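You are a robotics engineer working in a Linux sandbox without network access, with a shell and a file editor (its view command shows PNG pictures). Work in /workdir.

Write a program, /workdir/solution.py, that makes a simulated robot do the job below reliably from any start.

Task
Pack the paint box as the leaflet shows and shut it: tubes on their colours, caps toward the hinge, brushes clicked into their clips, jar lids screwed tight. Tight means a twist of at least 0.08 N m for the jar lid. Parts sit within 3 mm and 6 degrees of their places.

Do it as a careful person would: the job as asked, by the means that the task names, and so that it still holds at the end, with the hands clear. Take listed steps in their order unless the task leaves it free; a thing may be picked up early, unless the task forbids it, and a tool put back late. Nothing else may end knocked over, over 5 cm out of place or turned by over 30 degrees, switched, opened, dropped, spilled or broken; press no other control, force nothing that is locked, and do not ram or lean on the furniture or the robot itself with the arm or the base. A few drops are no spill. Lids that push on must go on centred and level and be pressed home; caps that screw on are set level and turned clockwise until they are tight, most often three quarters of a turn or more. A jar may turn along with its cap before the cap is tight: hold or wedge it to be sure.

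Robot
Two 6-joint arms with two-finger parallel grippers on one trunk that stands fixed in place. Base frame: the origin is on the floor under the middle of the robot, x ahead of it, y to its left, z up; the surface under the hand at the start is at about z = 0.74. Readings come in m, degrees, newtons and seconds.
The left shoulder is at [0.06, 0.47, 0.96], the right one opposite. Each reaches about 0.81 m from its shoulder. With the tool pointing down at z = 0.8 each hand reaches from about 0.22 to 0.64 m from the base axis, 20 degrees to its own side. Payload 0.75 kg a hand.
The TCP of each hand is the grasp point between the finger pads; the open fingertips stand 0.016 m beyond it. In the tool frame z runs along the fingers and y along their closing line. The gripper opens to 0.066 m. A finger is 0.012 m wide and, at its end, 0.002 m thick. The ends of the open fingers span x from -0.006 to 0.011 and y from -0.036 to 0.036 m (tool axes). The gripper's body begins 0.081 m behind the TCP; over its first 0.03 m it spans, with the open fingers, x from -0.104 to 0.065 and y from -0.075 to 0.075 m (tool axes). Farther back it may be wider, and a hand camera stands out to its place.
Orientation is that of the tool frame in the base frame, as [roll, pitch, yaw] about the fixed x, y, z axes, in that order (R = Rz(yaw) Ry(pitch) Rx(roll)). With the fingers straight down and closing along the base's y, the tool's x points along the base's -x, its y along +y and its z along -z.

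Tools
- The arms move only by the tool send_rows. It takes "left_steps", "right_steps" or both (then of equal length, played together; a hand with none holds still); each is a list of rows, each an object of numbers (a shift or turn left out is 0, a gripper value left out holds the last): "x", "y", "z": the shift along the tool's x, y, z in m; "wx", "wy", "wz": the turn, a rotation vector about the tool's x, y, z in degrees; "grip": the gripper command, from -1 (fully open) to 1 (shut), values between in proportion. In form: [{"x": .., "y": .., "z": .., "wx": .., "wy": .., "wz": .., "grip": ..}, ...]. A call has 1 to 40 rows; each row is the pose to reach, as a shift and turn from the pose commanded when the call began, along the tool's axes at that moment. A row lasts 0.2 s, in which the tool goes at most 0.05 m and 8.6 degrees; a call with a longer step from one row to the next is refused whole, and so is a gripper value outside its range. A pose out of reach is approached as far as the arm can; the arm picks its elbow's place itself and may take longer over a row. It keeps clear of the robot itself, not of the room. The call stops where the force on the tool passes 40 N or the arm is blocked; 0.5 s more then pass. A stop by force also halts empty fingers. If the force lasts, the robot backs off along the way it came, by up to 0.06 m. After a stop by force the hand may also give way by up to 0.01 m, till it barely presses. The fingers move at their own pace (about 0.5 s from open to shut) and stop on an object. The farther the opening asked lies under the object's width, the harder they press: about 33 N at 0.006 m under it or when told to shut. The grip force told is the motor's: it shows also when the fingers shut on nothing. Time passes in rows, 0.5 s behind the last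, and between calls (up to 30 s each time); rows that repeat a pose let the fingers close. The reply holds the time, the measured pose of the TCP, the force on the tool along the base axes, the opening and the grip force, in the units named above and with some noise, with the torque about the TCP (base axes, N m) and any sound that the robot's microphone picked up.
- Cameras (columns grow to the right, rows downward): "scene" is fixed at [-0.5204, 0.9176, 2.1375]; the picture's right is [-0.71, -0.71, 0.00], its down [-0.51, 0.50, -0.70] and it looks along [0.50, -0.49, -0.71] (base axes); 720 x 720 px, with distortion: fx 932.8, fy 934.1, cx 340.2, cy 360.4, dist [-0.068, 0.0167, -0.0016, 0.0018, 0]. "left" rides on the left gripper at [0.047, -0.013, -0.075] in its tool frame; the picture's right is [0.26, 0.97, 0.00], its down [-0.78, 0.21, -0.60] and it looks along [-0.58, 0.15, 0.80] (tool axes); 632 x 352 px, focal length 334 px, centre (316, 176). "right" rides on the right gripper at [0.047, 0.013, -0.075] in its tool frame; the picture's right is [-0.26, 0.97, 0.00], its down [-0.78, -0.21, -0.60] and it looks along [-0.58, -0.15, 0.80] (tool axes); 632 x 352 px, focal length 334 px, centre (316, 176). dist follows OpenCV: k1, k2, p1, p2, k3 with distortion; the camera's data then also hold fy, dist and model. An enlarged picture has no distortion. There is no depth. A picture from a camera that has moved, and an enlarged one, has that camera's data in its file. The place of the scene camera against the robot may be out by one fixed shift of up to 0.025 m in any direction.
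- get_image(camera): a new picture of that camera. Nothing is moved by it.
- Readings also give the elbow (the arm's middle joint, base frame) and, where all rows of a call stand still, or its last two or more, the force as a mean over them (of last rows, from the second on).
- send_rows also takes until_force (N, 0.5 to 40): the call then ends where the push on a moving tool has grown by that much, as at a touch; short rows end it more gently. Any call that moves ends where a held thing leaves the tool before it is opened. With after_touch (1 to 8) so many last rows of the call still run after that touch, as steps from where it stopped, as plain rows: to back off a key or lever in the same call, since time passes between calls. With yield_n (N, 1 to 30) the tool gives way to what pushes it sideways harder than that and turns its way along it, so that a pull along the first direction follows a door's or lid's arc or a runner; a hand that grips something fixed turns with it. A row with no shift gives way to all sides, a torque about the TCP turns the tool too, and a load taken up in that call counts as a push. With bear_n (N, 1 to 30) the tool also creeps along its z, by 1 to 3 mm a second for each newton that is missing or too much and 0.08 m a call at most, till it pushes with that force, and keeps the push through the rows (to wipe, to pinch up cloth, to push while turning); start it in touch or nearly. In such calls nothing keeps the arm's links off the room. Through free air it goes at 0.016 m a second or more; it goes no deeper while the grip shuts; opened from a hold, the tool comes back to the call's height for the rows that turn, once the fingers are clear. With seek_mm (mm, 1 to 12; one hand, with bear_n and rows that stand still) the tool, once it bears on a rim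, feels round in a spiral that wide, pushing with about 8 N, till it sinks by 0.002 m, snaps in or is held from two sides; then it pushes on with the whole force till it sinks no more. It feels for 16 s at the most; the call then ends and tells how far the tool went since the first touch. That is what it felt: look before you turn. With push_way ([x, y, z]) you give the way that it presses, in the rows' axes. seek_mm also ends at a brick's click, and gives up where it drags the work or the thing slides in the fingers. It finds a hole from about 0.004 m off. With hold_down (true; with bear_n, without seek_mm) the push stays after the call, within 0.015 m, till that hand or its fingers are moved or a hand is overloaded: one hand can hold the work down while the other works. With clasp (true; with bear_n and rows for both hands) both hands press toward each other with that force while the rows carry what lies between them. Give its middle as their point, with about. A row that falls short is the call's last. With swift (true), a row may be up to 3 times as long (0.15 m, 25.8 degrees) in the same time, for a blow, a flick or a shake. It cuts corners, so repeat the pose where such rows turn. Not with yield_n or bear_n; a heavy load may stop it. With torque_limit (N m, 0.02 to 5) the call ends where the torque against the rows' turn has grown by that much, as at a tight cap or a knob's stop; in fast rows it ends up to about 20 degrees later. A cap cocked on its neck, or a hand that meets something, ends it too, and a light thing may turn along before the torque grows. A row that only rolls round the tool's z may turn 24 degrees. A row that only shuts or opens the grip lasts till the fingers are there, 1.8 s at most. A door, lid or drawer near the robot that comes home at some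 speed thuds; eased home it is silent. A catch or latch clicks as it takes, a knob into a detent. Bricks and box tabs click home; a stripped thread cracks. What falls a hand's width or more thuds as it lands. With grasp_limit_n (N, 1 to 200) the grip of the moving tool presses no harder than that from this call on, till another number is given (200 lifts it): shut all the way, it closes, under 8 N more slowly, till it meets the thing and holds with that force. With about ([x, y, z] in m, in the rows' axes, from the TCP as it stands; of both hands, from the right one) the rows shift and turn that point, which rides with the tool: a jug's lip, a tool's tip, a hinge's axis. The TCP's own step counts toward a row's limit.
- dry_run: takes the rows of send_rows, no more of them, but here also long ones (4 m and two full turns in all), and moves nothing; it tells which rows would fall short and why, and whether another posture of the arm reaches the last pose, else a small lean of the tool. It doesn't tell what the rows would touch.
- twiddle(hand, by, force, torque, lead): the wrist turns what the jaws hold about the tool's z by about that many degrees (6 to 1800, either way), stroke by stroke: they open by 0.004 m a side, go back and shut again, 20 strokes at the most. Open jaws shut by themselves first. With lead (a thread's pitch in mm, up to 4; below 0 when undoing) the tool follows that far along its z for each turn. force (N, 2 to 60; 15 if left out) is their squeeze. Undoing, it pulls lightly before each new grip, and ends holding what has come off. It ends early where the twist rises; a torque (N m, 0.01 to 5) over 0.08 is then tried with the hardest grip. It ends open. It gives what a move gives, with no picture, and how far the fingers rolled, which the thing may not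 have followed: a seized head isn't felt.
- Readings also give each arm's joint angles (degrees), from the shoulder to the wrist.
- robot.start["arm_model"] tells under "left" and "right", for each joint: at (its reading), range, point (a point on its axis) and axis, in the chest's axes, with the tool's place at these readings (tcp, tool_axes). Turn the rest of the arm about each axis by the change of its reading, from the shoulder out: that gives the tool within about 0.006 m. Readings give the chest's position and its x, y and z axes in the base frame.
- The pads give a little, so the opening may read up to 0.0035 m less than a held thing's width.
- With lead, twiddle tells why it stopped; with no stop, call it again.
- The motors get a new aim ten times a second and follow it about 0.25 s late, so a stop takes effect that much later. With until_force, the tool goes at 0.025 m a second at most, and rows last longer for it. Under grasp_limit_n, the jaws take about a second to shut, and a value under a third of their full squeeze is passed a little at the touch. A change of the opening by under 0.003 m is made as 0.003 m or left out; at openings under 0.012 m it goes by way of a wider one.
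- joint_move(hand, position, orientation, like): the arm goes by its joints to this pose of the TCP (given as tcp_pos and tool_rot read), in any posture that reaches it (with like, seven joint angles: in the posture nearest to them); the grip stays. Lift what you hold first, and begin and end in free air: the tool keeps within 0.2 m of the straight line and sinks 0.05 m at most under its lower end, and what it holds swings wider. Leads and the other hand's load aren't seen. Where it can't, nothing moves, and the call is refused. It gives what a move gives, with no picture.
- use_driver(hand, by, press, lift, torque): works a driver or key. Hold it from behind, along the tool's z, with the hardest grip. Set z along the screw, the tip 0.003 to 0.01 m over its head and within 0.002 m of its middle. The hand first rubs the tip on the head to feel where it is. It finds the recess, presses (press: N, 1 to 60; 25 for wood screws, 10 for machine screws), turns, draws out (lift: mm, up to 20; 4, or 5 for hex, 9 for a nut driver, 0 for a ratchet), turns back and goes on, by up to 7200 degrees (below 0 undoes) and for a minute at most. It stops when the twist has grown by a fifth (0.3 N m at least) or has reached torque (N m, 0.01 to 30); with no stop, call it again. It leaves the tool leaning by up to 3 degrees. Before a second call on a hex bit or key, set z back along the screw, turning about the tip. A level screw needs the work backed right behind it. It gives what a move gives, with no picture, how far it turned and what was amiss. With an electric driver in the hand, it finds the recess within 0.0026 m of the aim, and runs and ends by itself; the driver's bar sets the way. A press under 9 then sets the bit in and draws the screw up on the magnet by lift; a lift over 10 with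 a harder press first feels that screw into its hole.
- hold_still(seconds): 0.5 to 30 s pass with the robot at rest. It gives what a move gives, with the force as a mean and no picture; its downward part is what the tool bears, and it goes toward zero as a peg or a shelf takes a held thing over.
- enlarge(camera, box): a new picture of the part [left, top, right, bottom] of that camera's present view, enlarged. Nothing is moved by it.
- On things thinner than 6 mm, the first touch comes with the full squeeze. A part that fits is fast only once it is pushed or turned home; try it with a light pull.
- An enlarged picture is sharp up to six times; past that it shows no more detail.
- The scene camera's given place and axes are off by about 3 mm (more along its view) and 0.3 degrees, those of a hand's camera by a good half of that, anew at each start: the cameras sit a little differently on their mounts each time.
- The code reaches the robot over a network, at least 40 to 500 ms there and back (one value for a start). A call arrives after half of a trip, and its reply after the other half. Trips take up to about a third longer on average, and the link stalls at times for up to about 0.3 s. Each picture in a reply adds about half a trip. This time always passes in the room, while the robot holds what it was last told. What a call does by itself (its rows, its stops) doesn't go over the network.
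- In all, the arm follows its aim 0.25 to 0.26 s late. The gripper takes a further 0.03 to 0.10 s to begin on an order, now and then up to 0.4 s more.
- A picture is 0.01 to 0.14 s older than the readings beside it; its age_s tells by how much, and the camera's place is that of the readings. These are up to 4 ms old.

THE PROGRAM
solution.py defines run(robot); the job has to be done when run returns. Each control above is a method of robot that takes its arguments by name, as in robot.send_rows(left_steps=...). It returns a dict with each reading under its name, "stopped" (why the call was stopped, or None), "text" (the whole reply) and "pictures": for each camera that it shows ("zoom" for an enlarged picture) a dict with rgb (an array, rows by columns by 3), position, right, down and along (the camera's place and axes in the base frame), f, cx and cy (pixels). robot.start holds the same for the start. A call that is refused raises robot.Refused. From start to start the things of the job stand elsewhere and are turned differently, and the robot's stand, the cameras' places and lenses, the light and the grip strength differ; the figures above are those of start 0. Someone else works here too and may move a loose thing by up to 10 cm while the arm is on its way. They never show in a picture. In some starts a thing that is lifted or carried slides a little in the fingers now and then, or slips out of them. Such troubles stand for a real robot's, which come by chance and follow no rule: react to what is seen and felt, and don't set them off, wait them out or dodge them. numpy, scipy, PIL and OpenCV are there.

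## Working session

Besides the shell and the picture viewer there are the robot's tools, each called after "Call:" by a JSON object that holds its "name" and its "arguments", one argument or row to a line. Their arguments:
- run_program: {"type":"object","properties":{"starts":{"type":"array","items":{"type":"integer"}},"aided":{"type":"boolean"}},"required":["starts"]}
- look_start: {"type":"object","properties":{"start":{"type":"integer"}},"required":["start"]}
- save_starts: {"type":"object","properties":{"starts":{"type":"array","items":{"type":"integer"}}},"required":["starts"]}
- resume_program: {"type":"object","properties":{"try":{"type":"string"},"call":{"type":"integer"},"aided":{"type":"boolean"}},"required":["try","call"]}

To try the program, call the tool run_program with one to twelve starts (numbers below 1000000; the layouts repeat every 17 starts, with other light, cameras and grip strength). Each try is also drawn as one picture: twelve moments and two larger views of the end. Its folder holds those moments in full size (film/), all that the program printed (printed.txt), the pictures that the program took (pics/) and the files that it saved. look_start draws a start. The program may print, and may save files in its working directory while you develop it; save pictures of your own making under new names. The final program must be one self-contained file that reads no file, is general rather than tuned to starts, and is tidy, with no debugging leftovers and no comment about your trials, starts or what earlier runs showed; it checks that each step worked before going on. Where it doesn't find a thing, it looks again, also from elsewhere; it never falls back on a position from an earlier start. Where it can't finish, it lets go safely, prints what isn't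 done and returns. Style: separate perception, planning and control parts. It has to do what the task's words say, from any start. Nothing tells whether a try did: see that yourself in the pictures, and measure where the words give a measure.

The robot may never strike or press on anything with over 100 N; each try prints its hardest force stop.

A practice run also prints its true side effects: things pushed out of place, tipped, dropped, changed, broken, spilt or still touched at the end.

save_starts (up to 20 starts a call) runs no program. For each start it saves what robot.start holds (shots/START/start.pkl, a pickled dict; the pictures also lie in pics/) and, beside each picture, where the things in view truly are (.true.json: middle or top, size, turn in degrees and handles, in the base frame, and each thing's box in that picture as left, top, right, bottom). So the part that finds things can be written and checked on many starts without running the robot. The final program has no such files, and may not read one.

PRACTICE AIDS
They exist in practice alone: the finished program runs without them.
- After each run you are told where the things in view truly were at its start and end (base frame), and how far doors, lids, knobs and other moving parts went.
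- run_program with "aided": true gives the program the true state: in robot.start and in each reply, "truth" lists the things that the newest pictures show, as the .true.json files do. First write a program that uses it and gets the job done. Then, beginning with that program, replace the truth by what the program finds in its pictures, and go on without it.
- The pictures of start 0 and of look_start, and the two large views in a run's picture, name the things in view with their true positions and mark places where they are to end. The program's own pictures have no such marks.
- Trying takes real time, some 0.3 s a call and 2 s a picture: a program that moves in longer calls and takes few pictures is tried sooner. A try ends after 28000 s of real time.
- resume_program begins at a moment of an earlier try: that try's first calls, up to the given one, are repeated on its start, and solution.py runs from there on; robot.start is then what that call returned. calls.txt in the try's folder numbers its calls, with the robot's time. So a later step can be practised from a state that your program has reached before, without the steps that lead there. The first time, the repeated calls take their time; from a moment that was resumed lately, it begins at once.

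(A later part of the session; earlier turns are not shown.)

```bash
cd /workdir && cat src/40_plan.py src/50_control.py
```

```text
# ======================================================================================
# Planning
# ======================================================================================

TALL = 240.0


class Solids:
    """Blocks that the arm has to keep clear of."""

    def __init__(self):
        self.axes, self.middles, self.halves = np.zeros((0, 3, 3)), np.zeros((0, 3)), np.zeros((0, 3))

    def add(self, frame, bounds):
        bounds = np.asarray(bounds, float).reshape(-1, 2, 3)
        self.axes = np.r_[self.axes, np.tile(frame[:3, :3], (len(bounds), 1, 1))]
        self.middles = np.r_[self.middles, apply(frame, bounds.mean(1))]
        self.halves = np.r_[self.halves, (bounds[:, 1] - bounds[:, 0]) / 2]
        return self

    def distances(self, points, which):
        beyond = np.abs((points[None] - self.middles[which, None]) @ self.axes[which]) - self.halves[which, None]
        return norm(np.maximum(beyond, 0)) + np.minimum(beyond.max(2), 0)

    def clearance(self, balls, enough=30.0):
        """The least distance from the balls to any block, up to what is enough."""
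        probes = balls[::9]
        reach = (norm(balls[:, None, :3] - probes[:, :3]) + balls[:, 3:]).min(1).max() if len(self.axes) > 12 else 1e9
        near = self.distances(probes[:, :3], slice(None)).min(1) < reach + enough
        return float((self.distances(balls[:, :3], near) - balls[:, 3]).min(initial=enough))


def solids_of(world, *skipped, detailed=False):
    """The room, the known things, and tall blocks wherever the table isn't known to be bare."""
    table, stand = ((-500, -1200, 0), (1500, 1200, TABLE)), ((-500, -700, 0), (165, 700, TABLE + 40))
    beyond = [((-500, low, 0), (1500, low + 400, 2000)) for low in (-1180, 800)]
    solids = Solids().add(np.eye(4), [table, stand, ((world.edge + 690, -900, 0), (1500, 900, 2000))] + beyond)
    for shape, frame in world.bodies(*skipped):
        whole = (shape.bounds[:, 0].min(0), shape.bounds[:, 1].max(0))
        solids.add(frame, shape.bounds[:len(BOX_SOLID)] if detailed or shape is COVER else whole)
    tiles = world.clutter[:160].reshape(32, 5, 72, 5).mean((1, 3)) > 0.3
    for row, filled in enumerate(tiles):
        for first, last in np.flatnonzero(np.diff(np.r_[0, filled, 0])).reshape(-1, 2):
            low, high = CELLS[5 * row, 5 * first] - 2, CELLS[5 * row + 4, 5 * last - 1] + 2
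            solids.add(np.eye(4), ((*low, TABLE), (*high, TABLE + TALL)))
    return solids


def with_load(hand, thing, held):
    """The hand's balls together with points all over the thing that it holds."""
    points = grid(*(np.linspace(-half, half, max(2, int(half / 7))) for half in thing.shape.half))
    return np.r_[hand, np.c_[apply(held, points), np.zeros(len(points))]]


def joint_cost(start, end):
    return norm((end - start) * (1, 1, 1, 0.3, 0.3, 0.12))


def places_round(side, joints):
    """Joints that have the tool raised, drawn toward the shoulder, moved aside or backed along its axis."""
    tool = tool_at(side, joints)
    back = unit((SHOULDER[side] - tool[:3, 3]) * (1, 1, 0))
    shifts = grid((0, 40, 90, 150, 220, 290), (0, 60, 130, 210, 300), (0, -70, 70))[1:] @ (Z, back, np.cross(Z, back))
    tools = [shifted(tool, shift) for shift in np.r_[shifts, np.outer((-40, -90), tool[:3, 2])]]
    places = (joints_at(side, each) for each in tools if each[0, 3] > min(255, tool[0, 3] - 1))
    return [place for place in places if joint_room(place) > -2 and np.abs(place - joints).max() < 100]


def route(side, start, end, hand, solids):
    """Joint waypoints from start to end that keep clear of the solids, by a wide margin if there is room."""
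    def room(joints):
        return solids.clearance(arm_balls(side, joints, hand))

    ends = [(tool_at(side, joints)[:3, 3], room(joints)) for joints in (start, end)]
    places = np.array([start, end] + places_round(side, start) + places_round(side, end))
    for wanted, share, growth in ((22, 0.75, 0.15), (10, 0.4, 0.05)):
        def is_free(joints):
            place = tool_at(side, joints)[:3, 3]
            margins = (min(share * left, left - 1) + growth * norm(place - spot) for spot, left in ends)
            return room(joints) >= min(wanted, *margins)
        way = shortest_way(places, is_free)
        if way:
            return way
    raise Trouble("the arm has no free way")


def shortest_way(places, is_free):
    """The shortest way from the first of these joints to the second; a stretch is checked only once it is wanted."""
    def passable(first, second):
        count = max(1, math.ceil(np.abs((second - first) / (1.6, 1.6, 1.6, 4, 4, 8)).max()))
        return all(is_free(first + (second - first) * k / count) for k in sorted(range(1, count), key=lambda k: -(k & -k)))

    usable = functools.cache(lambda index: index < 2 or is_free(places[index]))
    left, waiting, reached = joint_cost(places, places[1]), [(0.0, 0.0, (0,))], set()
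    for _ in range(6000):
        if not waiting:
            break
        _, cost, way = heapq.heappop(waiting)
        if way[-1] in reached or not usable(way[-1]) or (len(way) > 1 and not passable(*places[list(way[-2:])])):
            continue
        if way[-1] == 1:
            return list(places[list(way[1:])])
        reached.add(way[-1])
        for index, more in enumerate(cost + 6 + joint_cost(places[way[-1]], places)):
            if index not in reached:
                heapq.heappush(waiting, (more + 1.3 * left[index], more, way + (index,)))
    return None


def viewpoint(side, mask, points, distance, now, world, solids, used=()):
    """A tool pose from which a hand's camera sees the points well, with its merit; (None, -inf) if there is none."""
    middle, hand = points.mean(0), hand_balls(WIDE)
    view, mount = copy.copy(mask), mask.camera
    sight = unit(np.array([0.0, -0.25, 1.0]))
    aim = pose(rotation=turn(unit(np.cross(sight, Z)) * angle_between(sight, Z)))
    home = math.degrees(math.atan2(*(SHOULDER[side] - middle)[1::-1]))
    slants = [(0, 0)] + [(tilt, home + off) for tilt in (15, 30, 45) for off in (-100, -50, 0, 50, 100)]
    cover, options = [(COVER, world.box.pose @ cover_at(world.cover))], []
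    for (tilt, heading), roll, far in itertools.product(slants, range(0, 360, 30), (distance, 0.85 * distance)):
        axes = turn(Z * heading) @ turn(Y * tilt) @ turn(Z * roll) @ DOWN
        view.camera = pose(middle - axes[:, 2] * far, axes) @ aim
        tool = view.camera @ inverse(mount)
        joints = joints_at(side, tool)
        if joint_room(joints) < 4:
            continue
        shown = view.shows(points) & (cast_into(view.eye, unit(points - view.eye), cover)[3] < 0)
        merit = shown.mean() - 0.12 * (tilt / 45) ** 2 - 0.0012 * joint_cost(now, joints)
        merit -= sum(0.5 * math.exp(-(joint_cost(other, joints) + 0.2 * abs(other[5] - joints[5])) / 35) for other in used)
        options.append((merit, tool, joints))
    for merit, tool, joints in sorted(options, key=lambda option: -option[0]):
        if solids.clearance(arm_balls(side, joints, hand)) >= 25:
            return tool, merit
    return None, -math.inf

# ======================================================================================
# Control
# ======================================================================================


class Link:
    """The calls to the robot and its latest readings, in millimetres."""

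    def __init__(self, robot):
        self.robot, self.start, self.readings = robot, robot.start, robot.start
        self.sounds = []

    def call(self, name, **arguments):
        try:
            reply = getattr(self.robot, name)(**arguments)
        except self.robot.Refused as refusal:
            raise Trouble(f"{name} was refused: {refusal}") from refusal
        if "left_tcp_pos" in reply:
            self.readings = reply
        self.sounds += [line for line in reply["text"].splitlines() if line.startswith("heard")]
        return reply

    def picture(self, camera):
        return self.call("get_image", camera=camera)["pictures"][camera]

    def enlarged(self, camera, box):
        return self.call("enlarge", camera=camera, box=[int(edge) for edge in box])["pictures"]["zoom"]

    def read_tool(self, side):
        angles = Rotation.from_euler("xyz", self.readings[f"{side}_tool_rot"], degrees=True)
        return pose(1000 * np.array(self.readings[f"{side}_tcp_pos"]), angles.as_matrix())

    def joints(self, side):
        return joints_at(side, self.read_tool(side))

    def opening(self, side):
        return 1000 * self.readings[f"{side}_grip_width"]


class Lag:
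    """How far each joint comes to rest short of its aim, by gravity and friction; refined with every free move."""

    def __init__(self):
        self.sense = np.ones(6)
        self.factors = np.array([[0, 0.18, 0, 0], [-1.1, 1.05, -0.35, 0.12], [-0.15, 0.35, 0.1, 0.1],
                                 [0, 0.15, 0, 0], [0, 0.22, 0.1, 0], [0, 0.2, 0, 0]])
        self.spread = np.array([np.diag(np.square([0.3, 0.12, 0.1, 0.05]))] * 6)

    def terms(self, joints):
        upper, fore, hand = np.radians(np.cumsum(joints[[1, 2, 4]]))
        upper, fore, hand = 0.6 * math.cos(upper) + 3 * math.sin(upper), 3 * math.sin(fore), 2 * math.sin(hand)
        load = np.array([0, upper + 0.55 * fore + 0.2 * hand - 3.3, fore + 0.4 * hand - 2.3, 0, hand, 0])
        return np.c_[np.ones(6), self.sense, load, load * self.sense]

    def at(self, joints):
        return (self.terms(joints) * self.factors).sum(1)

    def by_gravity(self, joints):
        return (self.terms(joints) * self.factors)[:, ::2].sum(1)

    def learn(self, joints, lag, which):
        for k, terms in zip(np.flatnonzero(which), self.terms(joints)[which]):
            spread = self.spread[k]
            spread[0, 0] += 0.04 ** 2
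            gain = spread @ terms / (terms @ spread @ terms + 0.17 ** 2)
            self.factors[k] += gain * (lag[k] - terms @ self.factors[k])
            self.spread[k] = spread - np.outer(gain, terms @ spread)


class Arm:
    """Moves one arm to true poses. Its aim is the pose last commanded, as the robot reads poses."""
    STIFFNESS = np.array([0.75, 4.6, 3.96, 0.175, 0.65, 0.18])
    NOTICEABLE = np.array([0.04, 0.06, 0.08, 0.12, 0.1, 0.15])

    def __init__(self, link, side, calibration):
        self.link, self.side, self.calibration = link, side, calibration
        self.lag, self.aim = Lag(), link.read_tool(side)
        self.load = self.held = self.origin = None
        self.width = 0.0

    @property
    def joints(self):
        return self.link.joints(self.side)

    @property
    def tool(self):
        return self.calibration.tool(self.side, self.joints)

    @property
    def opening(self):
        return self.link.opening(self.side)

    @property
    def holds(self):
        return self.load is not None and -5.5 < self.opening - self.width < 3

    def height_over(self, tool):
        return (apply(self.tool, PAD) - apply(tool, PAD))[2]

    def rows_to(self, aims):
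        sixes = (six_of(inverse(self.aim) @ aim) * (0.001, 0.001, 0.001, 1, 1, 1) for aim in aims)
        return [dict(zip(("x", "y", "z", "wx", "wy", "wz"), map(float, six))) for six in sixes]

    def send(self, aims, opening=None, expect_stop=False, **options):
        """Sends aims as rows. A stop or a pose out of reach makes the robot's aim the measured pose."""
        for first in range(0, len(aims), 40):
            rows = self.rows_to(aims[first:first + 40])
            if opening is not None:
                rows = [dict(row, grip=float(np.clip(1 - 2 * opening / WIDE, -1, 1))) for row in rows]
            reply = self.link.call("send_rows", **{f"{self.side}_steps": rows}, **options)
            self.aim = aims[first + len(rows) - 1]
            if reply["stopped"] or "out of reach" in reply["text"]:
                self.aim = self.link.read_tool(self.side)
                if not (reply["stopped"] and expect_stop):
                    raise Trouble(reply["stopped"] or "a pose was out of reach")
                break
        return reply

    def set_aim(self):
        """Commands the present pose outright, in free air, so that the aim is known again."""
        self.aim = tool_at(self.side, self.joints + self.lag.factors[:, 0])
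        try:
            self.link.call("joint_move", hand=self.side, position=list(self.aim[:3, 3] / 1000),
                           orientation=list(Rotation.from_matrix(self.aim[:3, :3]).as_euler("xyz", degrees=True)))
        except Trouble:
            self.aim = tool_at(self.side, self.joints + self.lag.at(self.joints))

    def aims_between(self, first, last, step):
        """Aims along a straight line in the joints, close enough together for one row each."""
        count = max(1, math.ceil(np.abs((last - first) / (3.2, 3.2, 4, 7.5, 7.5, 7.5)).max()))
        while True:
            aims = [tool_at(self.side, joints) for joints in np.linspace(first, last, count + 1)]
            excess = (np.array(list(map(gap, aims, aims[1:]))) / (step, 8.2)).max()
            if excess <= 1:
                return aims[1:]
            count = max(count + 1, int(count * excess))

    def follow(self, path, opening=None, step=38, free=True, **options):
        """Goes through read joints, aiming beyond each by the lag expected there."""
        joints, aim, aims, run = self.joints, joints_at(self.side, self.aim), [], np.zeros(6)
        for target in path:
            moving = np.abs(target - joints) > self.NOTICEABLE
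            sense = np.where(moving, np.sign(target - joints), self.lag.sense)
            run = np.where(sense == self.lag.sense, run, 0) + np.abs(target - joints) * moving
            self.lag.sense = sense
            joints, last, aim = np.where(moving, target, joints), aim, np.where(moving, target + self.lag.at(target), aim)
            aims += self.aims_between(last, aim, step)
        reply = self.send(aims + aims[-1:], opening, **options)
        if free:
            lag = aim - self.joints
            if np.abs(lag - self.lag.at(self.joints))[run > 0.1].max(initial=0) < 1.6:
                self.lag.learn(self.joints, lag, run > 0.1)
        return reply

    def move(self, *tools, step=20, **options):
        """Goes in straight lines through true poses."""
        path = []
        for start, end in zip((self.tool,) + tools, tools):
            far, angle = gap(start, end)
            count = max(1, math.ceil(max(1.3 * far / step, angle / 5)))
            path += [self.calibration.joints(self.side, between(start, end, k / count)) for k in range(1, count + 1)]
        if min(map(joint_room, path[len(path) // 2:])) < -6:
            raise Trouble("a pose lies outside the arm's range")
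        return self.follow(path, step=max(step, 25), **options)

    def settle(self, tool, within=0.8, tries=3):
        """Comes to rest at a true pose, in free air, by repeated small moves."""
        for _ in range(tries):
            if norm(apply(self.tool, PAD) - apply(tool, PAD)) < within and gap(self.tool, tool)[1] < 1:
                break
            self.move(tool)

    def grip(self, opening, force=None):
        return self.send([self.aim] * 2, opening, **({} if force is None else {"grasp_limit_n": force}))

    def release(self, play):
        self.grip(min(WIDE, self.opening + play))

    def sag_for(self, force):
        """The joint offsets with which the fingertips push with this force (N, base axes) on what stops them."""
        joints = self.joints
        rates = np.array([apply(tool_at(self.side, joints + 0.01 * axis), PAD) for axis in np.eye(6)])
        rates = (rates - apply(tool_at(self.side, joints), PAD)) / 1000 / math.radians(0.01)
        return rates @ force / self.STIFFNESS

    def shift_aim(self, joints, rows=3, **options):
        """Moves the aim by so much in each joint, whatever the arm does."""
        first = joints_at(self.side, self.aim)
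        aims = [tool_at(self.side, q) for q in np.linspace(first, first + joints, rows + 1)[1:]]
        return self.send(aims + aims[-1:], **options)

    def press(self, forces, done):
        """Presses down with each force in turn till done() holds, and eases off again."""
        sag, applied = self.sag_for(-Z), 0.0
        for force in forces:
            if done():
                break
            if self.shift_aim(sag * (force - applied), expect_stop=True)["stopped"]:
                return
            applied = force
        if applied:
            self.shift_aim(-sag * applied)

    def lean(self, force):
        """Aims so that the arm, its friction aside, bears down with this force where it stands."""
        aim = self.joints + self.lag.by_gravity(self.joints) + self.sag_for(-Z * force)
        self.shift_aim(aim - joints_at(self.side, self.aim), 1)

    def spin(self, angle, **options):
        """Turns the wrist alone; tells why it was stopped, if it was."""
        return self.shift_aim(np.eye(6)[5] * angle, max(2, min(8, math.ceil(abs(angle) / 3.3)), math.ceil(abs(angle) / 6.7)), **options)["stopped"]

    def twist(self, last_spin, torque, stride):
        """Turns the wrist clockwise up to a joint angle, bearing down lightly; tells whether it meets that torque."""
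        def resists(angle, **options):
            stopped = self.spin(angle, expect_stop=True, **options)
            astray = np.abs(apply(self.tool, PAD * Z) - axis + 1.5 * Z).max() > 6.5 or abs(self.opening - width) > 2.5
            if astray or (stopped and "torque" not in stopped):
                raise Trouble("the fingers have lost their hold in turning")
            return bool(stopped) or -self.tool[:3, 2] @ self.link.readings[f"{self.side}_wrist_torque"] > torque

        axis, width = apply(self.tool, PAD * Z), self.opening
        self.lean(4)
        for _ in range(16):
            angle = min(stride, last_spin - self.joints[5])
            if angle < 3:
                break
            if resists(angle, torque_limit=torque):
                self.lean(4)
                holds_firm = sum([resists(3.3) for _ in range(4)][1:]) >= 2
                self.lean(4)
                if holds_firm:
                    return True
        return False

    def can_reach(self, tool):
        """Whether the robot's own body leaves room for a true pose; if that is near it, the robot is asked."""
        if tool[0, 3] > 295 and backed(tool, 200)[0, 3] > 270:
            return True
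        last = self.calibration.joints(self.side, tool)
        aims = [tool_at(self.side, q) for q in np.linspace(self.joints, last, 7)[1:]]
        above = [shifted(aim, Z * 50) for aim in aims[:-1]]
        reply = self.link.call("dry_run", **{f"{self.side}_steps": self.rows_to(above + aims[-1:])})
        return "robot's body" not in reply["text"]
```

```bash
cd /workdir && cat src/45_ways.py
```

```text
@dataclass
class Manner:
    """How a kind of part is held: where, how deep and how hard, the play of the open fingers on taking it
    and on letting go, how high over its seat it is lined up, and the turns of the hand that will do."""
    point: tuple
    depth: float
    force: float
    play: float
    parting: float
    entry: float
    yaws: tuple
    pitches: tuple
    rolls: tuple = (0,)


def both_ways(*angles):
    return (0,) + tuple(s * angle for angle in angles for s in (1, -1))


MANNERS = {
    "tube": Manner((0, 8, 0), 1.6, 8, 17, 6, 14, (90, 270), both_ways(12, 24, 35, 46), both_ways(8, 16, 22, 29)),
    "brush": Manner((0, 0, 0), 2.5, 200, 17, 8, 11, (0, 180), both_ways(15, 25, 34, 42), both_ways(8, 14, 20)),
    "tin": Manner((0, 0, 9.5), 3.0, 20, 16, 5, 14.5, (0, 90, 180, 270), both_ways(8, 16, 25, 35)),
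    "jar": Manner((0, 0, 0), 3.0, 20, 18, 6, 14.5, (0, 90, 180, 270), both_ways(8, 16, 25, 35)),
    "lid": Manner((0, 0, 0), 1.5, 15, 18, 10, 5, tuple(range(0, 360, 30)), both_ways(12, 24, 35))}
HOVER, BACK, LIFT = 44.0, 70.0, 55.0


@dataclass(eq=False)
class Grasp:
    """The tool's pose in a thing's frame, the width between the pads, the opening to come with, and a cost."""
    tool: np.ndarray
    width: float
    opening: float
    cost: float


@dataclass
class Way:
    """Which hand takes a thing how, and where it goes: to a pose in the box's frame, or to one on the table."""
    thing: Thing
    side: str
    grasp: Grasp
    goal: np.ndarray


def tool_on(point, depth, yaw, pitch=0, roll=0):
    """The tool with its fingertips so deep beyond a point."""
    return pose(point, turn(Z * yaw) @ turn(X * roll) @ turn(Y * pitch) @ DOWN) @ pose(Z * depth - PAD)


def backed(tool, distance):
    return tool @ pose(-Z * distance)


def grasps_of(thing):
    """The ways to hold a thing. Those on a tube that has rolled are set as if it hadn't, and a cocked lid is
    pinched along the axis that it has tipped about."""
    manner, grasps = MANNERS[thing.kind], []
    if is_cocked(thing):
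        x, y, _ = (inverse(thing.in_box) @ thing.seat)[:3, 3]
        manner = dataclasses.replace(manner, yaws=math.degrees(math.atan2(y, x)) + np.array([0, 180]), pitches=(0,))
    upright = rolled(np.eye(4), -roll_of(thing.pose) if thing.kind == "tube" and thing.pose is not None else 0)
    for yaw in manner.yaws:
        across = turn(Z * yaw)[:, 1]
        width = 2 * float(99 - thing.shape.cast(manner.point + 99 * across, -across[None])[0][0])
        for pitch, roll in itertools.product(manner.pitches, manner.rolls):
            cost = (pitch / 20) ** 2 + (roll / 14) ** 2 + 2.0 * (thing.kind == "brush" and yaw == 180)
            depth = max(min(manner.depth, 1.0), manner.depth - abs(roll) / 30 - abs(pitch) / 25)
            tool = upright @ tool_on(manner.point, depth, yaw, pitch, roll)
            grasps.append(Grasp(tool, width, min(WIDE, width + manner.play - abs(roll) / 4), cost))
            grasps.append(Grasp(tool, width, width + 6, cost + 9))
    return grasps


def strain(side, tools, hand, solids, graze=0.8):
    """What speaks against the arm's going through these poses; infinite if it can't."""
    joints = []
    for tool in tools:
        joints.append(joints_at(side, tool))
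        if joint_room(joints[-1]) < 0.5 or np.abs(joints[-1] - joints[max(len(joints) - 2, 0)]).max() > 70:
            return math.inf
    room = min(solids.clearance(arm_balls(side, each, hand), 3.0) for each in joints)
    return math.inf if room < -graze else 2.0 * (3 - room) + 0.6 * max(0.0, 10 - min(map(joint_room, joints)))


def taking_strain(side, thing, frame, grasp, solids):
    tool = frame @ grasp.tool
    near_robot = max(0.0, 275 - frame[0, 3]) * (tool[0, 2] + 0.6) / 4
    tools = (backed(tool, BACK), tool, shifted(tool, Z * LIFT))
    return near_robot + strain(side, tools, hand_balls(grasp.opening), solids, 2.0 if thing.in_box is None else 0.8)


def putting_strain(side, thing, frame, grasp, solids):
    tool = frame @ grasp.tool
    hand = hand_balls(grasp.width + MANNERS[thing.kind].parting / 3)
    return strain(side, (shifted(tool, Z * HOVER), tool, backed(tool, LIFT)), hand, solids)


def drop_height(thing, tool, width):
    """How high over its seat a tube is let go, so that no fingertip is caught between the dividers."""
    if thing.kind != "tube":
        return 0.0
    tips = apply(tool, grid(FINGER_LINES[2, :, 0], (-width / 2 - 2, width / 2 + 2), PAD[2:]))
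    return max(0.3, TABLE + DIVIDER_TOP - 1.5 - tips[:, 2].min())


def cheapest_first(options, further_cost):
    """Goes through (cost, option) pairs by total cost; the further cost is worked out only when it is needed."""
    waiting = []
    for index, (cost, option) in enumerate(sorted(options, key=first_of) + [(math.inf, None)]):
        while waiting and waiting[0][0] <= cost:
            yield heapq.heappop(waiting)[2]
        if option is not None and (total := cost + further_cost(option)) < math.inf:
            heapq.heappush(waiting, (total, index, option))


def seats_of(thing):
    """The poses in the box that will do for a thing, each with a cost. A brush is round, so it may be rolled."""
    if thing.kind == "brush":
        return [(abs(roll) / 1.5, thing.seat @ pose(rotation=turn(X * roll))) for roll in both_ways(10, 20, 30)]
    return [(0, thing.seat @ level_pose(0, 0, 0, yaw)) for yaw in np.arange(0, 360, max(thing.period, 45))]


def ways_to_seat(world, thing, from_here=True):
    """The ways to put a thing into its seat, the best first; from here: those that can take it where it lies."""
    solids = solids_of(world, thing, detailed=True)

    @functools.cache
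    def taking(side, grasp):
        return taking_strain(side, thing, thing.pose, grasp, solids) if from_here else 0.0

    def further_cost(way):
        goal = world.box.pose @ way.goal
        drop = drop_height(thing, goal @ way.grasp.tool, way.grasp.width)
        if drop > 5.6 or taking(way.side, way.grasp) == math.inf:
            return math.inf
        putting = putting_strain(way.side, thing, shifted(goal, Z * drop), way.grasp, solids)
        return taking(way.side, way.grasp) + putting + drop ** 2 / 3

    choices = itertools.product(SIDES, grasps_of(thing), seats_of(thing))
    return cheapest_first([(grasp.cost + cost, Way(thing, side, grasp, seat)) for side, grasp, (cost, seat) in choices],
                          further_cost)


def takings(world, thing):
    """The hands and grasps that can take a thing where it lies, the best first."""
    solids = solids_of(world, thing, detailed=True)
    return cheapest_first([(grasp.cost, (side, grasp)) for side in SIDES for grasp in grasps_of(thing)],
                          lambda option: taking_strain(option[0], thing, thing.pose, option[1], solids))


def free_poses(world, thing, sides, box_poses):
    """Poses on bare table, clear of the box at all these poses, those within easy reach of the hands first."""
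    room = ndimage.distance_transform_edt(world.on_table(CELLS) & ~world.clutter) * CELL
    for shape, frame in [(other.shape, other.pose) for other in world.known(thing)] + [(OPEN_BOX, b) for b in box_poses]:
        room = np.minimum(room, footprint_distance(shape, frame, CELLS))
    places = grid(np.arange(290, 680, 20), np.arange(-600, 601, 20), np.arange(0, 360, 30))
    probes = grid(*(np.linspace(-half, half, 2 + int(half / 12)) for half in thing.shape.half[:2])) @ (1, 1j)
    probes = (places[:, :2] @ (1, 1j))[:, None] + np.exp(1j * np.radians(places[:, 2:])) * probes
    cells = (np.array([probes.real, probes.imag]) - CELLS[0, 0, :, None, None]) / CELL
    room = ndimage.map_coordinates(room, cells, order=1).min(1)
    cost = 0.15 * norm(places[:, :2] - world.box.pose[:2, 3]) + 4 * np.maximum(45 - room, 0)
    cost += sum(np.abs(norm(places[:, :2] - SHOULDER[side][:2]) - 400) ** 2 / 120 for side in sides)
    best = [k for k in np.argsort(cost) if room[k] > 22]
    return [level_pose(x, y, TABLE + thing.height, yaw) for x, y, yaw in places[best[:120] + best[120:1500:7]]]


def ways_aside(world, thing, box_poses, holds=None):
    """Ways to a free spot from where the thing can go to its seat once the box is at the last of these poses."""
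    later = world.with_box_at(box_poses[-1])
    twin = later.parts[world.parts.index(thing)]
    solids, solids_later = solids_of(world, thing, detailed=True), solids_of(later, twin, detailed=True)
    onward = list(itertools.islice(ways_to_seat(later, twin, from_here=False), 16))
    roll = roll_of(thing.pose) if thing.kind == "tube" else 0

    @functools.cache
    def goals(side):
        spots = free_poses(world, thing, (side, onward[0].side if onward else side), box_poses)
        return spots + [rolled(spot, math.copysign(30, roll)) for spot in spots if abs(roll) > 15]

    @functools.cache
    def leads_on(side, index):
        return not onward or any(taking_strain(way.side, thing, goals(side)[index], way.grasp, solids_later) < 6
                                 for way in onward)

    for side, grasp in itertools.islice(holds or takings(world, thing), 16):
        costs = ((putting_strain(side, thing, goal, grasp, solids), index) for index, goal in enumerate(goals(side)))
        index = next((index for cost, index in costs if cost < 7.5 and leads_on(side, index)), None)
        if index is not None:
            yield Way(thing, side, grasp, goals(side)[index])


def cut_off(world, box):
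    """The loose parts that can be taken now but not with the box at that pose."""
    later = world.with_box_at(box)
    return [part for part, twin in zip(world.parts, later.parts) if twin.pose is not None and twin.in_box is None
            and not any(takings(later, twin)) and not is_behind_cover(world, part) and any(takings(world, part))]


# The box is worked on where both hands reach all over it, with its hinge away from the robot.
HANDY_Y, HANDY_YAW = (-20.0, 0.0, 20.0, 40.0, 60.0, 80.0, 100.0, 120.0), -90.0
SWEPT = Shape([block((-148, 148), (-132, 138), (0, 1), "wood")])


def handy_x(world):
    return max(355.0, world.edge + 100) + np.array([0.0, 15.0])


def jar_reach(box):
    """How far the right arm has to reach for the farther jar."""
    return max(norm(apply(box, (x, y, 0))[:2] - SHOULDER["right"][:2]) for x, y, _ in POCKETS[:2])


def footing(world, box):
    """How far the box's nearest foot stands from the table's edge, on which it would catch."""
    return apply(box, grid((-113, 113), (-76, 76), (0,)))[:, 0].min() - world.edge


def is_handy(world):
    (near, far), box = handy_x(world), world.box.pose
    return (near - 14 < box[0, 3] < far + 12 and HANDY_Y[0] - 10 < box[1, 3] < HANDY_Y[-1] + 10
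            and abs(wrap(yaw_of(box) - HANDY_YAW)) < 6 and jar_reach(box) < 580)


def box_path(corners):
    """Poses of the box, a small step apart, through (x, y, yaw) corners."""
    path = [corners[0]]
    for start, end in itertools.pairwise(np.array(corners)):
        count = math.ceil(max(norm((end - start)[:2]) / 35, abs(end[2] - start[2]) / 18))
        path += list(np.linspace(start, end, count + 1)[1:])
    return [level_pose(x, y, TABLE, yaw) for x, y, yaw in path]


def box_corners(world):
    """The corners of paths that bring the box to hand: straight, or with a turn on the spot on the way."""
    start = (*world.box.pose[:2, 3], yaw_of(world.box.pose))
    short = wrap(HANDY_YAW - start[2])
    pivots = [start[:2]] + list(itertools.product(handy_x(world)[0] + np.arange(35, 180, 35), range(-60, 190, 40)))
    for x, y, angle in itertools.product(handy_x(world), HANDY_Y, {short, short - math.copysign(360, short)}):
        end = (x, y, start[2] + angle)
        if jar_reach(level_pose(*end[:2], TABLE, HANDY_YAW)) <= 565 and abs(angle) < 230:
            yield from [[start, end]] * (abs(angle) < 100)
            yield from ([start, (*pivot, start[2]), (*pivot, end[2]), end] for pivot in pivots)


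def is_behind_cover(world, part):
    x, y, _ = apply(inverse(world.box.pose), part.pose[:3, 3])
    return abs(x) < 200 and 0 < y < 320


def distance_from_box(part, box_poses):
    corners = apply(part.pose, part.shape.corners)[:, :2]
    return min(footprint_distance(SWEPT, frame, corners).min() for frame in box_poses)


@dataclass
class BoxPath:
    """Poses of the box, how many of them it can go through now, and the parts to be moved out of their way first."""
    cost: float
    poses: list
    usable: int
    in_way: list


def box_paths(world):
    """Paths that bring the box to hand and touch nothing but loose parts, the best first.
    A part behind the open lid is hard to take, so it is better left till the box has been turned."""
    def spots(thing, *counts):
        return apply(thing.pose, thing.shape.half * grid(*(np.linspace(-1, 1, n) for n in counts), (0,)))[:, :2]

    lying = [thing for thing in world.known() if thing.in_box is None]
    loose = [thing for thing in lying if thing.kind not in ("rest", "brush")]
    fixed = np.concatenate([spots(thing, 7, 7) for thing in lying if thing not in loose] + [np.full((1, 2), 1e4)])
    tall = np.r_[CELLS[world.clutter & ~ndimage.binary_erosion(world.clutter)][::3],
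                 grid((165,), np.arange(-400, 400, 20))]
    probes = np.array([spots(part, 2, 3) for part in loose]).reshape(-1, 6, 2)
    hidden = np.array([is_behind_cover(world, part) for part in loose], bool)
    known, paths = {}, []

    def room(frame):
        key = frame.round(3).tobytes()
        if key not in known:
            least = min(footprint_distance(SWEPT, frame, fixed).min(), footprint_distance(OPEN_BOX, frame, tall).min())
            known[key] = np.r_[min(least, footing(world, frame)), footprint_distance(SWEPT, frame, probes).min(1)]
        return known[key]

    for poses in map(box_path, box_corners(world)):
        rooms = np.array([room(frame) for frame in poses])
        if (rooms[:, 0] < np.minimum(20, rooms[0, 0] - 3 + 4 * np.arange(len(poses)))).any():
            continue
        touched = rooms[:, 1:] < np.minimum(rooms[0, 1:] - 2, 18)
        turned = np.array([abs(wrap(yaw_of(frame) - HANDY_YAW)) < 40 for frame in poses])
        later = hidden & ~touched[~turned].any(0) & ~turned[0]
        usable = np.r_[touched[:, later].any(1), True].argmax()
        in_way = touched[:usable].any(0)
        cost = len(poses) + 3 * touched.any(0).sum() + 25 * (in_way & hidden).sum()
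        cost += abs(poses[-1][1, 3] - 35) / 15 + np.maximum(45 - rooms[1:, 0], 0).mean() / 2
        paths.append(BoxPath(cost, poses, usable, list(itertools.compress(loose, in_way))))
    return sorted(paths, key=lambda path: path.cost)


def box_grasps():
    """Holds on the box: across the two dividers of a slot, or on a wall."""
    spots = [((x, y, 14), 3.5, 90, 36, abs(x - 7) / 50 + abs(y + 16) / 50) for x in SLOT_X[1:6] for y in (-16, -65)]
    spots += [((x, y, 29), 5, 90, 8, 5) for x, y in ((-144, 0), (-144, -70), (-144, 60), (144, -20), (144, -75), (144, 50))]
    spots += [((x, -106.5, 29), 3, 0, 8, 5) for x in (-90, 0, 90)]
    return [Grasp(tool_on(point, depth, yaw + flip, pitch), width, width + 15, cost + (pitch / 20) ** 2)
            for point, depth, yaw, width, cost in spots for flip in (0, 180) for pitch in both_ways(15, 30, 42)]


def plan_drag(world):
    """How to move the box next: a way whose goal is the part of a path that its hold is good for,
    the whole path, and the parts that lie on it."""
    solids, verdicts = {}, {}

    def holds_on(side, grasp, before, frame):
        """The hand leads the box in a turn, as the pads give way."""
        place = frame.round(2).tobytes()
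        key = (side, id(grasp), before.round(2).tobytes(), place)
        if place not in solids:
            solids[place] = solids_of(world.with_box_at(frame), detailed=True)
        if key not in verdicts:
            lead = np.clip(2 * wrap(yaw_of(frame) - yaw_of(before)), -28, 28)
            tool, tips = frame @ grasp.tool, apply(frame @ grasp.tool, PAD)
            tools = (before @ grasp.tool, tool, level_pose(*tips, lead) @ pose(-tips) @ tool)
            verdicts[key] = keeps_up(side, tools, solids[place])
        return verdicts[key]

    now, holds, caught = solids_of(world, detailed=True), [], footing(world, world.box.pose) < 0
    for side, grasp in itertools.product(SIDES, box_grasps()):
        tool = world.box.pose @ grasp.tool
        cost = grasp.cost + strain(side, (backed(tool, BACK), tool), hand_balls(grasp.opening), now) / 3
        if cost < math.inf and keeps_up(side, (tool, tool), now) and apply(tool, PAD)[0] > 275:
            holds.append((cost + caught * tool[0, 3] / 10, side, grasp))
    least, best, paths = math.inf, None, box_paths(world)
    for path, (more, side, grasp) in itertools.product(paths[:8] + paths[8:200:8], sorted(holds, key=first_of)):
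        count, cost = 1, path.cost + more
        while cost < least and count < path.usable and holds_on(side, grasp, *path.poses[count - 1:count + 1]):
            count += 1
        cost += 5 * (count < len(path.poses)) + 0.6 * (len(path.poses) - count)
        if count >= min(3, len(path.poses)) and cost < least:
            least, best = cost, (Way(world.box, side, grasp, path.poses[1:count]), path)
    if best is None:
        raise Trouble("there is no way to bring the box to hand")
    way, path = best
    return way, path.poses, path.in_way or cut_off(world, path.poses[-1])


def keeps_up(side, tools, solids):
    """Whether the arm can go on through these poses with room to spare above the fingers."""
    joints = np.array([joints_at(side, tool) for tool in tools])
    if min(map(joint_room, joints[1:])) < 3 or np.abs(np.diff(joints, axis=0)).max() > 60 or tools[-1][0, 3] < 275:
        return False
    upper = hand_balls(WIDE)[hand_balls(WIDE)[:, 2] < -45]
    return all(solids.clearance(arm_balls(side, each, upper), 15.0) >= 15 for each in joints[1:])


# A pocket has less play than the arm's scatter, so a tin or jar goes in by one corner, which is then led along the
# walls. Each step has how far that corner stays off its place, its height over the rim, and a share of the tilt.
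TIPPING = ((1.8, 3, 1), (1.8, -2.4, 1), (-1.8, -4.2, 1), (-1.5, -8.5, 0.8), (-0.8, -10, 0.3))


def plan_tipping(world, side, thing, held, tool):
    """The tool's poses that bring a held thing into the pocket where this pose seats it, by the best corner.
    One toward the shoulder is the worst: that joint would have to turn back against its friction."""
    half, solids, options = thing.shape.half, solids_of(world, thing, detailed=True), []
    for sx, sy in itertools.product((-1, 1), (-1, 1)):
        corner, tilt = half * (sx, sy, -1), np.degrees(2.5 * np.array([-sy / half[1], sx / half[0], 0]))
        tools = [tool @ held @ pose(corner + (-sx * off, -sy * off, POCKET_TOP - FLOOR + height), turn(share * tilt))
                 @ pose(-corner) @ inverse(held) for off, height, share in TIPPING]
        cost = strain(side, tools[2:], hand_balls(2 * abs(held[1, :3]) @ half), solids, 9)
        inward = unit((tool @ held)[:2, :2] @ (sx, sy)) @ unit((SHOULDER[side] - tool[:3, 3])[:2])
        options.append((cost + angle_between(tools[0][:3, 2], -Z) / 10 + 16 * max(inward, 0) ** 2, tools))
    cost, tools = min(options, key=first_of)
    if cost == math.inf:
        raise Trouble(f"the arm can't tilt the {thing}")
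    return tools


FIRST_SPIN, LAST_SPIN = -158.0, 154.0


def plan_screwing(world, lid):
    """The hand and the grasp, with the wrist wound back, that turn a lid on its jar by the wrist alone."""
    solids, frame, options = solids_of(world, lid, detailed=True), over_jar(world, lid), []
    for side in SIDES:
        spin = joints_at(side, frame @ tool_on((0, 0, 0), 0, 0))[5]
        grasps = [Grasp(tool_on((0, 0, 0), 0.5, spin - goal) @ pose(2 * X), 34, 48, 0)
                  for goal in np.linspace(FIRST_SPIN, LAST_SPIN, 9)]
        tools = [backed(frame @ grasps[0].tool, BACK)] + [frame @ grasp.tool for grasp in grasps]
        cost = strain(side, tools, hand_balls(40), solids) + norm(frame[:3, 3] - SHOULDER[side]) / 30
        options.append((cost, side, grasps[0]))
    cost, side, grasp = min(options, key=first_of)
    if cost == math.inf:
        raise Trouble("no hand can turn the lid there")
    return side, grasp


# As the lid comes down one finger bears its side edge. Each step has the lid's angle, how far that
# fingertip reaches past the edge, the opening, and the gap between the edge and that finger.
SHUTTING = ((105, -45, 62, 18), (105, -15, 62, 18), (105, 17, 62, 18), (105, 17, 38, 7), (97, 16, 38, 0),
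            (86, 16, 38, 0), (75, 16, 40, 0), (64, 16, 46, 0), (50, 16, 56, 0), (35, 16, 60, 0), (20, 16, 62, 0),
            (11, 15, 62, 0), (6.5, 12, 62, 0), (3.4, 9, 62, 0), (2, 6, 62, 0), (1.1, 3.5, 62, 0),
            (0.6, 1, 62, 0), (0.4, -2, 62, 0), (0.4, -7, 62, 0), (0.8, -45, 62, 0), (0.8, -95, 62, 0))


def shutting_tools(box, edge, radius, slant, flip):
    """The tool's poses for the steps that ease the lid down by its left (-1) or right (1) edge."""
    tools, along = [], box[:3, :3] @ turn(Y * edge * slant) @ -Z
    for angle, reach, opening, play in SHUTTING:
        cover = box @ cover_at(angle)
        up = unit(np.cross(along, cover[:3, 1])) * -edge
        up *= np.sign(up @ cover[:3, 2])
        tips = apply(cover, (edge * BOX_HALF[0], HINGE[1] - radius, RIM)) + up * (opening / 2 - play) + along * reach
        tools.append(pose(tips, np.c_[np.cross(flip * up, along), flip * up, along]) @ pose(-PAD))
    return tools


def plan_touch(world, point, yaws, joints, *skipped):
    """The hand, now at these joints, and its pose in the box's frame, with shut fingers on a point from above."""
    def further_cost(option):
        side, tool = option[0], world.box.pose @ option[1]
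        cost = strain(side, (backed(tool, BACK), backed(tool, 6)), hand_balls(0), solids)
        cost += max(0.0, 290 - tool[0, 3]) * (tool[0, 2] + 0.6) / 4 + norm(tool[:3, 3] - SHOULDER[side]) / 40
        return cost + joint_cost(joints[side], joints_at(side, tool)) / 30

    solids, tilts = solids_of(world, *skipped, detailed=True), both_ways(8, 16, 24)
    options = [((pitch / 12) ** 2 + (roll / 12) ** 2, (side, tool_on(point, 0, yaw, pitch, roll)))
               for side, yaw, pitch, roll in itertools.product(SIDES, yaws, tilts, tilts)]
    for option in cheapest_first(options, further_cost):
        return option
    raise Trouble("no hand can press there")


def plan_shutting(world):
    """The hand and the choices for shutting_tools that suit the arm best."""
    bare, options = world.with_box_at(world.box.pose), []
    upper = hand_balls(WIDE)[hand_balls(WIDE)[:, 2] < -20]
    solids = {}
    for bare.cover, *_ in SHUTTING:
        solids[bare.cover] = solids_of(bare, detailed=True)
    for side, *choice in itertools.product(SIDES, (-1, 1), (195, 175, 150), (45, 38, 52), (1, -1)):
        joints = np.array([joints_at(side, tool) for tool in shutting_tools(world.box.pose, *choice)])
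        range_left = min(map(joint_room, joints))
        if range_left > 0 and np.abs(np.diff(joints, axis=0)).max() < 60:
            room = min(solids[step[0]].clearance(arm_balls(side, each, upper), 8.0) for step, each in zip(SHUTTING, joints))
            options.append((min(range_left, 10) + 2 * room + choice[1] / 10 - abs(choice[2] - 45) / 4, side, choice))
    if not options:
        raise Trouble("no hand can bring the lid down")
    return max(options, key=first_of)[1:]
```

```bash
cd /workdir && python3 dev/show.py 040_start14:153:10:70 040_start14:160:10:70; cat dev/dbg.py | head -150
```

```text
040_start14:153:10:70 tin False sup 0.15 [ 429.61 -319.47  758.93] [-0.39 -2.47 -0.07 -0.11]
040_start14:160:10:70 tin False sup 0.57 [ 430.51 -318.21  758.59] [ 0.51 -1.21 -0.41 -0.59]

import pickle,time,base64,zlib,traceback,sys
np.set_printoptions(precision=1,suppress=True,linewidth=190)
class D: n=0; truth=[]; pic=0; t0=time.time(); snaps=[]; verbose=1; log=open('log.txt','w'); marks={}; resume=None; depth=0
def say(*a): print(f'[{D.n}]',*a,file=D.log,flush=True)
_print=print
class Cap(BaseException): pass
D.troubles=0; D.cap=7; D.tmax=1900
def print(*a,**k):
    anew=str(a[0]).startswith('Trying anew')
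    if not anew: _print(*a,**k)
    if 'file' not in k: say('PRINT',*a)
    D.troubles+=anew
    if anew and D.troubles>D.cap: raise Cap
def wstate(W):
    w=W.world
    return dict(cal=(w.calibration.state.copy(),w.calibration.spread.astype('f8'),dict(w.calibration.mount)),things=[(t.pose,t.doubt,t.in_box,t.packed,t.seat,t.last,t.tight,t.strokes,t.placings) for t in [w.box,w.rest]+w.parts],cover=w.cover,clear=np.packbits(w.clear),edge=w.edge,shift=W.eyes.scene_shift,held={a.side:(None if a.load is None else w.parts.index(a.load),a.held,a.width) for a in W.arms.values()})
def mark(name):
    W=D.w; s=wstate(W); s.update(sight=W.world.sightings.copy(),unseen=W.world.unseen.astype('f2'),arms={a.side:(a.aim,copy.deepcopy(vars(a.lag))) for a in W.arms.values()},readings={a:b for a,b in W.link.readings.items() if a not in('pictures','truth','arm_model')},scene={k:v for k,v in W.link.start['pictures']['scene'].items() if k!='rgb'},masks={k:(np.packbits(v.free),v.focal,v.centre) for k,v in W.eyes.masks.items()},n=D.n)
    if W.link.readings['time']-D.tstart>D.tmax: raise Cap
    s['eyes']=(W.eyes.sighting,W.eyes.hands_saw_box); D.marks[D.n]=s; say('=====',name,'t=%.0f real=%.0f'%(W.link.readings['time'],time.time()-D.t0))
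def restore(W):
    s=pickle.loads(zlib.decompress(base64.b64decode(D.resume))); w=W.world; c=w.calibration; c.state,c.spread,c.mount=s['cal']; D.n=s['n']
    for t,x in zip([w.box,w.rest]+w.parts,s['things']): t.pose,t.doubt,t.in_box,t.packed,_,t.last,t.tight,t.strokes,t.placings=(x+(False,False,0))[:9]
    w.cover=s['cover']; w.edge=s['edge']; w.sightings=s['sight']; w.unseen=s['unseen'].astype(float); w.mark_clear(np.unpackbits(s['clear'])[:w.clear.size].reshape(w.clear.shape)>0); W.eyes.scene_shift=s['shift']; W.eyes.sighting,W.eyes.hands_saw_box=s.get('eyes',(None,True))
    W.link.readings=s['readings']; W.link.start={'pictures':{'scene':dict(s['scene'],rgb=np.zeros((720,720,3),'u1'))}}
    for k,a in W.arms.items():
        a.aim=s['arms'][k][0]; vars(a.lag).update(s['arms'][k][1]); i,a.held,a.width=s['held'][k]; a.load=None if i is None else w.parts[i]
        fr,f,ce=s['masks'][k]; v=View(dict(rgb=np.zeros((352,632,3)),f=f,cx=ce[0]+.5,cy=ce[1]+.5),c.mount[k]); v.free=np.unpackbits(fr).reshape(352,632); W.eyes.masks[k]=v
_call=Link.call
def _dcall(s,name,**k):
    D.n+=1; r=_call(s,name,**k)
    if r.get('pictures'):
        D.pic+=1; D.truth=r.get('truth') or []
        if hasattr(D,'w'):
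            p=list(r['pictures'].values())[0]
            D.snaps.append(dict(wstate(D.w),n=D.n,cam=k['camera'],pos=list(p['position']),readings={a:b for a,b in s.readings.items() if a not in('pictures','truth','arm_model')},truth=D.truth))
    else:
        notes=[l[:200] for l in r['text'].split('\n') if not l.startswith(('left_','right_','chest','time',"left j","right j","stops so"))]
        if notes and (name!='dry_run' or 'short' in r['text']): say("   !",name,notes)
    return r
Link.call=_dcall
def tentry(thing,frame):
    nm={'tube':thing.colour+' paint tube','brush':thing.colour+' paint brush','jar':'wax jar','tin':'tack tin','lid':'jar lid','box':'paint box','rest':'-'}[thing.kind]
    ts=[t for t in D.truth if t['name']==nm]
    return min(ts,key=lambda t:norm(np.array(t['centre'])*1e3-frame[:3,3])) if ts else None
def tru(thing,frame):
    t=tentry(thing,frame)
    if t is None: return None
    T=level_pose(*np.array(t['centre'])*1e3,t['yaw'])
    return T@pose((0,10.7,-18)) if thing.kind=='box' else T
def err(thing,frame):
    T=None if frame is None else tru(thing,frame)
    return '' if T is None else np.r_[frame[:3,3]-T[:3,3],wrap(yaw_of(frame)-yaw_of(T),thing.period)]
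def off_seat(thing,box,frame):
    o=inverse(box@thing.seat)@frame; return np.r_[o[:3,3],wrap(yaw_of(o),thing.period)]
def true_off(thing):
    w=D.w.world; B,T=tru(w.box,w.box.pose),tru(thing,thing.pose)
    return '' if B is None or T is None else f"{off_seat(thing,B,T)} tilt {tentry(thing,thing.pose).get('tilt')}"
def wrap_(cls,name,after=None,before=None):
    f=getattr(cls,name)
    def g(s,*a,**k):
        if before: before(s,*a,**k)
        r=f(s,*a,**k)
        if after: after(r,s,*a,**k)
        return r
    setattr(cls,name,g)
_fe=fit_edges
def fit_edges(view,shape,guess,*a,**k):
    f=_fe(view,shape,guess,*a,**k); D.fit=f
    if shape in(BOX,OPEN_BOX,SHUT_BOX): say(f'     boxfit {view.side} {f.support:.2f} {f.count}',six_of(inverse(guess)@f.pose),'err',err(D.w.world.box,f.pose))
    return f
def _conf(r,s,view,thing,guess,*a,**k):
    f=D.fit if r is None else _fe(view,thing.shape,r,spread_of([.01]*6),s.world.bodies(thing)); sc,sh=colour_scores(view,thing,f.pose,np.zeros((1,3)),s.world.bodies(thing))
    if D.verbose>1 or norm(view.eye-guess[:3,3])<230: say(f'     {"ok " if r is not None else "NO "}{thing} sup {f.support:.2f} n {f.count} col {sc[0]:.2f} sh {sh[0]:.2f}',f.pose[:3,3],'err',err(thing,f.pose),*((round(roll_of(f.pose)),label_roll(view,f.pose)) if thing.kind=='tube' else ()))
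def _lg(r,s,arm):
    if r.kind=='tube' and D.truth: s.link.picture(arm.side); say('  released',true_off(r))
wrap_(Handler,'let_go',_lg)
wrap_(Eyes,'confirm',_conf)
wrap_(Eyes,'see_held',lambda r,s,view,thing,held:say(f'     held {D.fit.support:.2f} {D.fit.count}',None if r is None else six_of(r@inverse(held)),'est',off_seat(thing,view.box if view.box is not None else s.world.box.pose,view.tool@(held if r is None else r)),'true',true_off(thing)))
wrap_(Arm,'settle',lambda r,s,tool,**k:say('     settled',apply(s.tool,PAD)-apply(tool,PAD),'%.1f'%gap(s.tool,tool)[1]))
wrap_(Arm,'grip',lambda r,s,o,f=None:say('     grip %.1f -> %.1f'%(o,s.opening)))
wrap_(Handler,'take',before=lambda s,way:say('  take',way.thing,way.side,way.thing.pose[:3,3],'tilt %.0f'%angle_between(way.grasp.tool[:3,2],-Z),joints_at(way.side,way.thing.pose@way.grasp.tool).round()))
wrap_(Handler,'drag',before=lambda s,way:say('  drag',way.side,apply(way.grasp.tool,PAD),len(way.goal),way.goal[-1][:2,3],round(yaw_of(way.goal[-1]))),after=lambda r,s,way:say('  dragged',s.world.box.pose[:2,3],round(yaw_of(s.world.box.pose))))
wrap_(Handler,'recover',before=lambda s:say('  recover',traceback.format_exc(limit=-4).replace('\n',' ')[-400:]))
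wrap_(Packer,'lower',lambda r,s,arm,tool:say('  lowered',r,apply(arm.tool,PAD)-apply(tool,PAD)))
wrap_(Packer,'pack',before=lambda s,t,c:mark(f'pack {t} {c}'),after=lambda r,s,t,c:say('  packed',t,r,'' if t.in_box is None else (off_seat(t,np.eye(4),t.in_box),round(roll_of(t.in_box))),'true',true_off(t)))
wrap_(Packer,'press_on',lambda r,s,arm,tool,**k:say('  lowered',r,np.array(k['heights']),apply(arm.tool,PAD)-apply(tool,PAD)))
wrap_(Packer,'click_in',lambda r,s,b,c:say('  click_in',c()))
wrap_(Arm,'press',lambda r,s,*a:say('  pressed',apply(inverse(D.w.world.box.pose)@s.tool,PAD)))
wrap_(Packer,'poise',lambda r,s,*a:say('  poised',r[0].side,a[0],'tilt %.0f'%angle_between(r[1][:3,2],-Z),r[0].joints.round()))
wrap_(Packer,'flatten',before=lambda s,t:say('  righting',t),after=lambda r,s,t:say('  righted',true_off(t)))
wrap_(Eyes,'seek_in_box',lambda r,s,v,t:say('  seek_in_box',t,r,err(t,t.pose)))
wrap_(Eyes,'find_box',lambda r,s,*a:r and say('  box moved',s.world.box.pose[:2,3]))
wrap_(Handler,'set_aside',before=lambda s,t,*a:say('  aside',t))
wrap_(Packer,'screw',before=lambda s,t,c:mark(f'screw {c}'),after=lambda r,s,t,c:say('  screwed',r,true_off(t)))
wrap_(Packer,'inspect',before=lambda s,c:mark('inspect'),after=lambda r,s,c:say('  inspected',*[f"\n      {t} {t.packed} {'' if t.in_box is None else off_seat(t,np.eye(4),t.in_box)} true {true_off(t) if t.pose is not None else ''}" for t in s.world.parts]))
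wrap_(Packer,'shut',before=lambda s,c:mark(f'shut {c}'),after=lambda r,s,c:say('  shut',r))
wrap_(Packer,'ease_down',before=lambda s,*a:say('  ease',a))
wrap_(Eyes,'see_cover',lambda r,s:say('  cover',s.world.cover))
wrap_(Eyes,'is_down',lambda r,s,v,l:say('  is_down',r,'%.2f'%D.fit.support,apply(inverse(v.box),D.fit.pose[:3,3]),true_off(l)))
wrap_(Arm,'spin',lambda r,s,a,**k:say('     spin %.0f'%a,r,'at %.0f'%s.joints[5],apply(s.tool,PAD*Z),'open %.1f'%s.opening,s.link.readings[s.side+'_wrist_torque']))
wrap_(Arm,'twist',lambda r,s,*a:say('  twist',r,'spin %.0f'%s.joints[5],'tips',apply(s.tool,PAD)))
wrap_(Worker,'get_ready',lambda r,s:mark('ready'))
wrap_(Worker,'survey',lambda r,s,*a:say('  surveyed edge',s.world.edge,'box',s.world.box.pose[:2,3],*[f'{t}:{t.doubt:.0f}' for t in s.world.parts],s.world.rest.pose is not None))
_wi=Worker.__init__
def _dwi(s,robot):
    if D.resume and 'left_tcp_pos' not in robot.start: robot.start.update(pickle.loads(zlib.decompress(base64.b64decode(D.resume)))['readings'])
    _wi(s,robot); D.w=s; D.tstart=robot.start['time']
    if D.resume: restore(s)
Worker.__init__=_dwi
def dsave():
    pickle.dump(D.snaps,open('snaps.pkl','wb')); pickle.dump(D.marks,open('marks.pkl','wb')); print('calls',D.n,'pics',D.pic,'real %.0f cpu %.0f'%(time.time()-D.t0,time.process_time()),'sim',D.w.link.readings['time'])
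_rec=Handler.recover
def _drec(s):
    try: return _rec(s)
    except Exception as e: say('PRINT recover failed',repr(e),traceback.format_exc(limit=-3).replace('\n',' ')[-300:]); raise
Handler.recover=_drec
def _ti(s,arm,tool):
    D.tip=tool; say('  tip_in')
wrap_(Packer,'tip_in',lambda r,s,arm,tool:say('  lowered',r,apply(arm.tool,PAD)-apply(tool,PAD)),before=_ti)
wrap_(Arm,'height_over',lambda r,s,tool:say('     height',apply(s.tool,PAD)-apply(tool,PAD)))
wrap_(Eyes,'follow_box',lambda r,s,*a:say('  follow_box',r,'err',err(s.world.box,s.world.box.pose)))
wrap_(Eyes,'still_shows',lambda r,s,v,t:say('  still_shows',r,t))
D.tmax=2600
```

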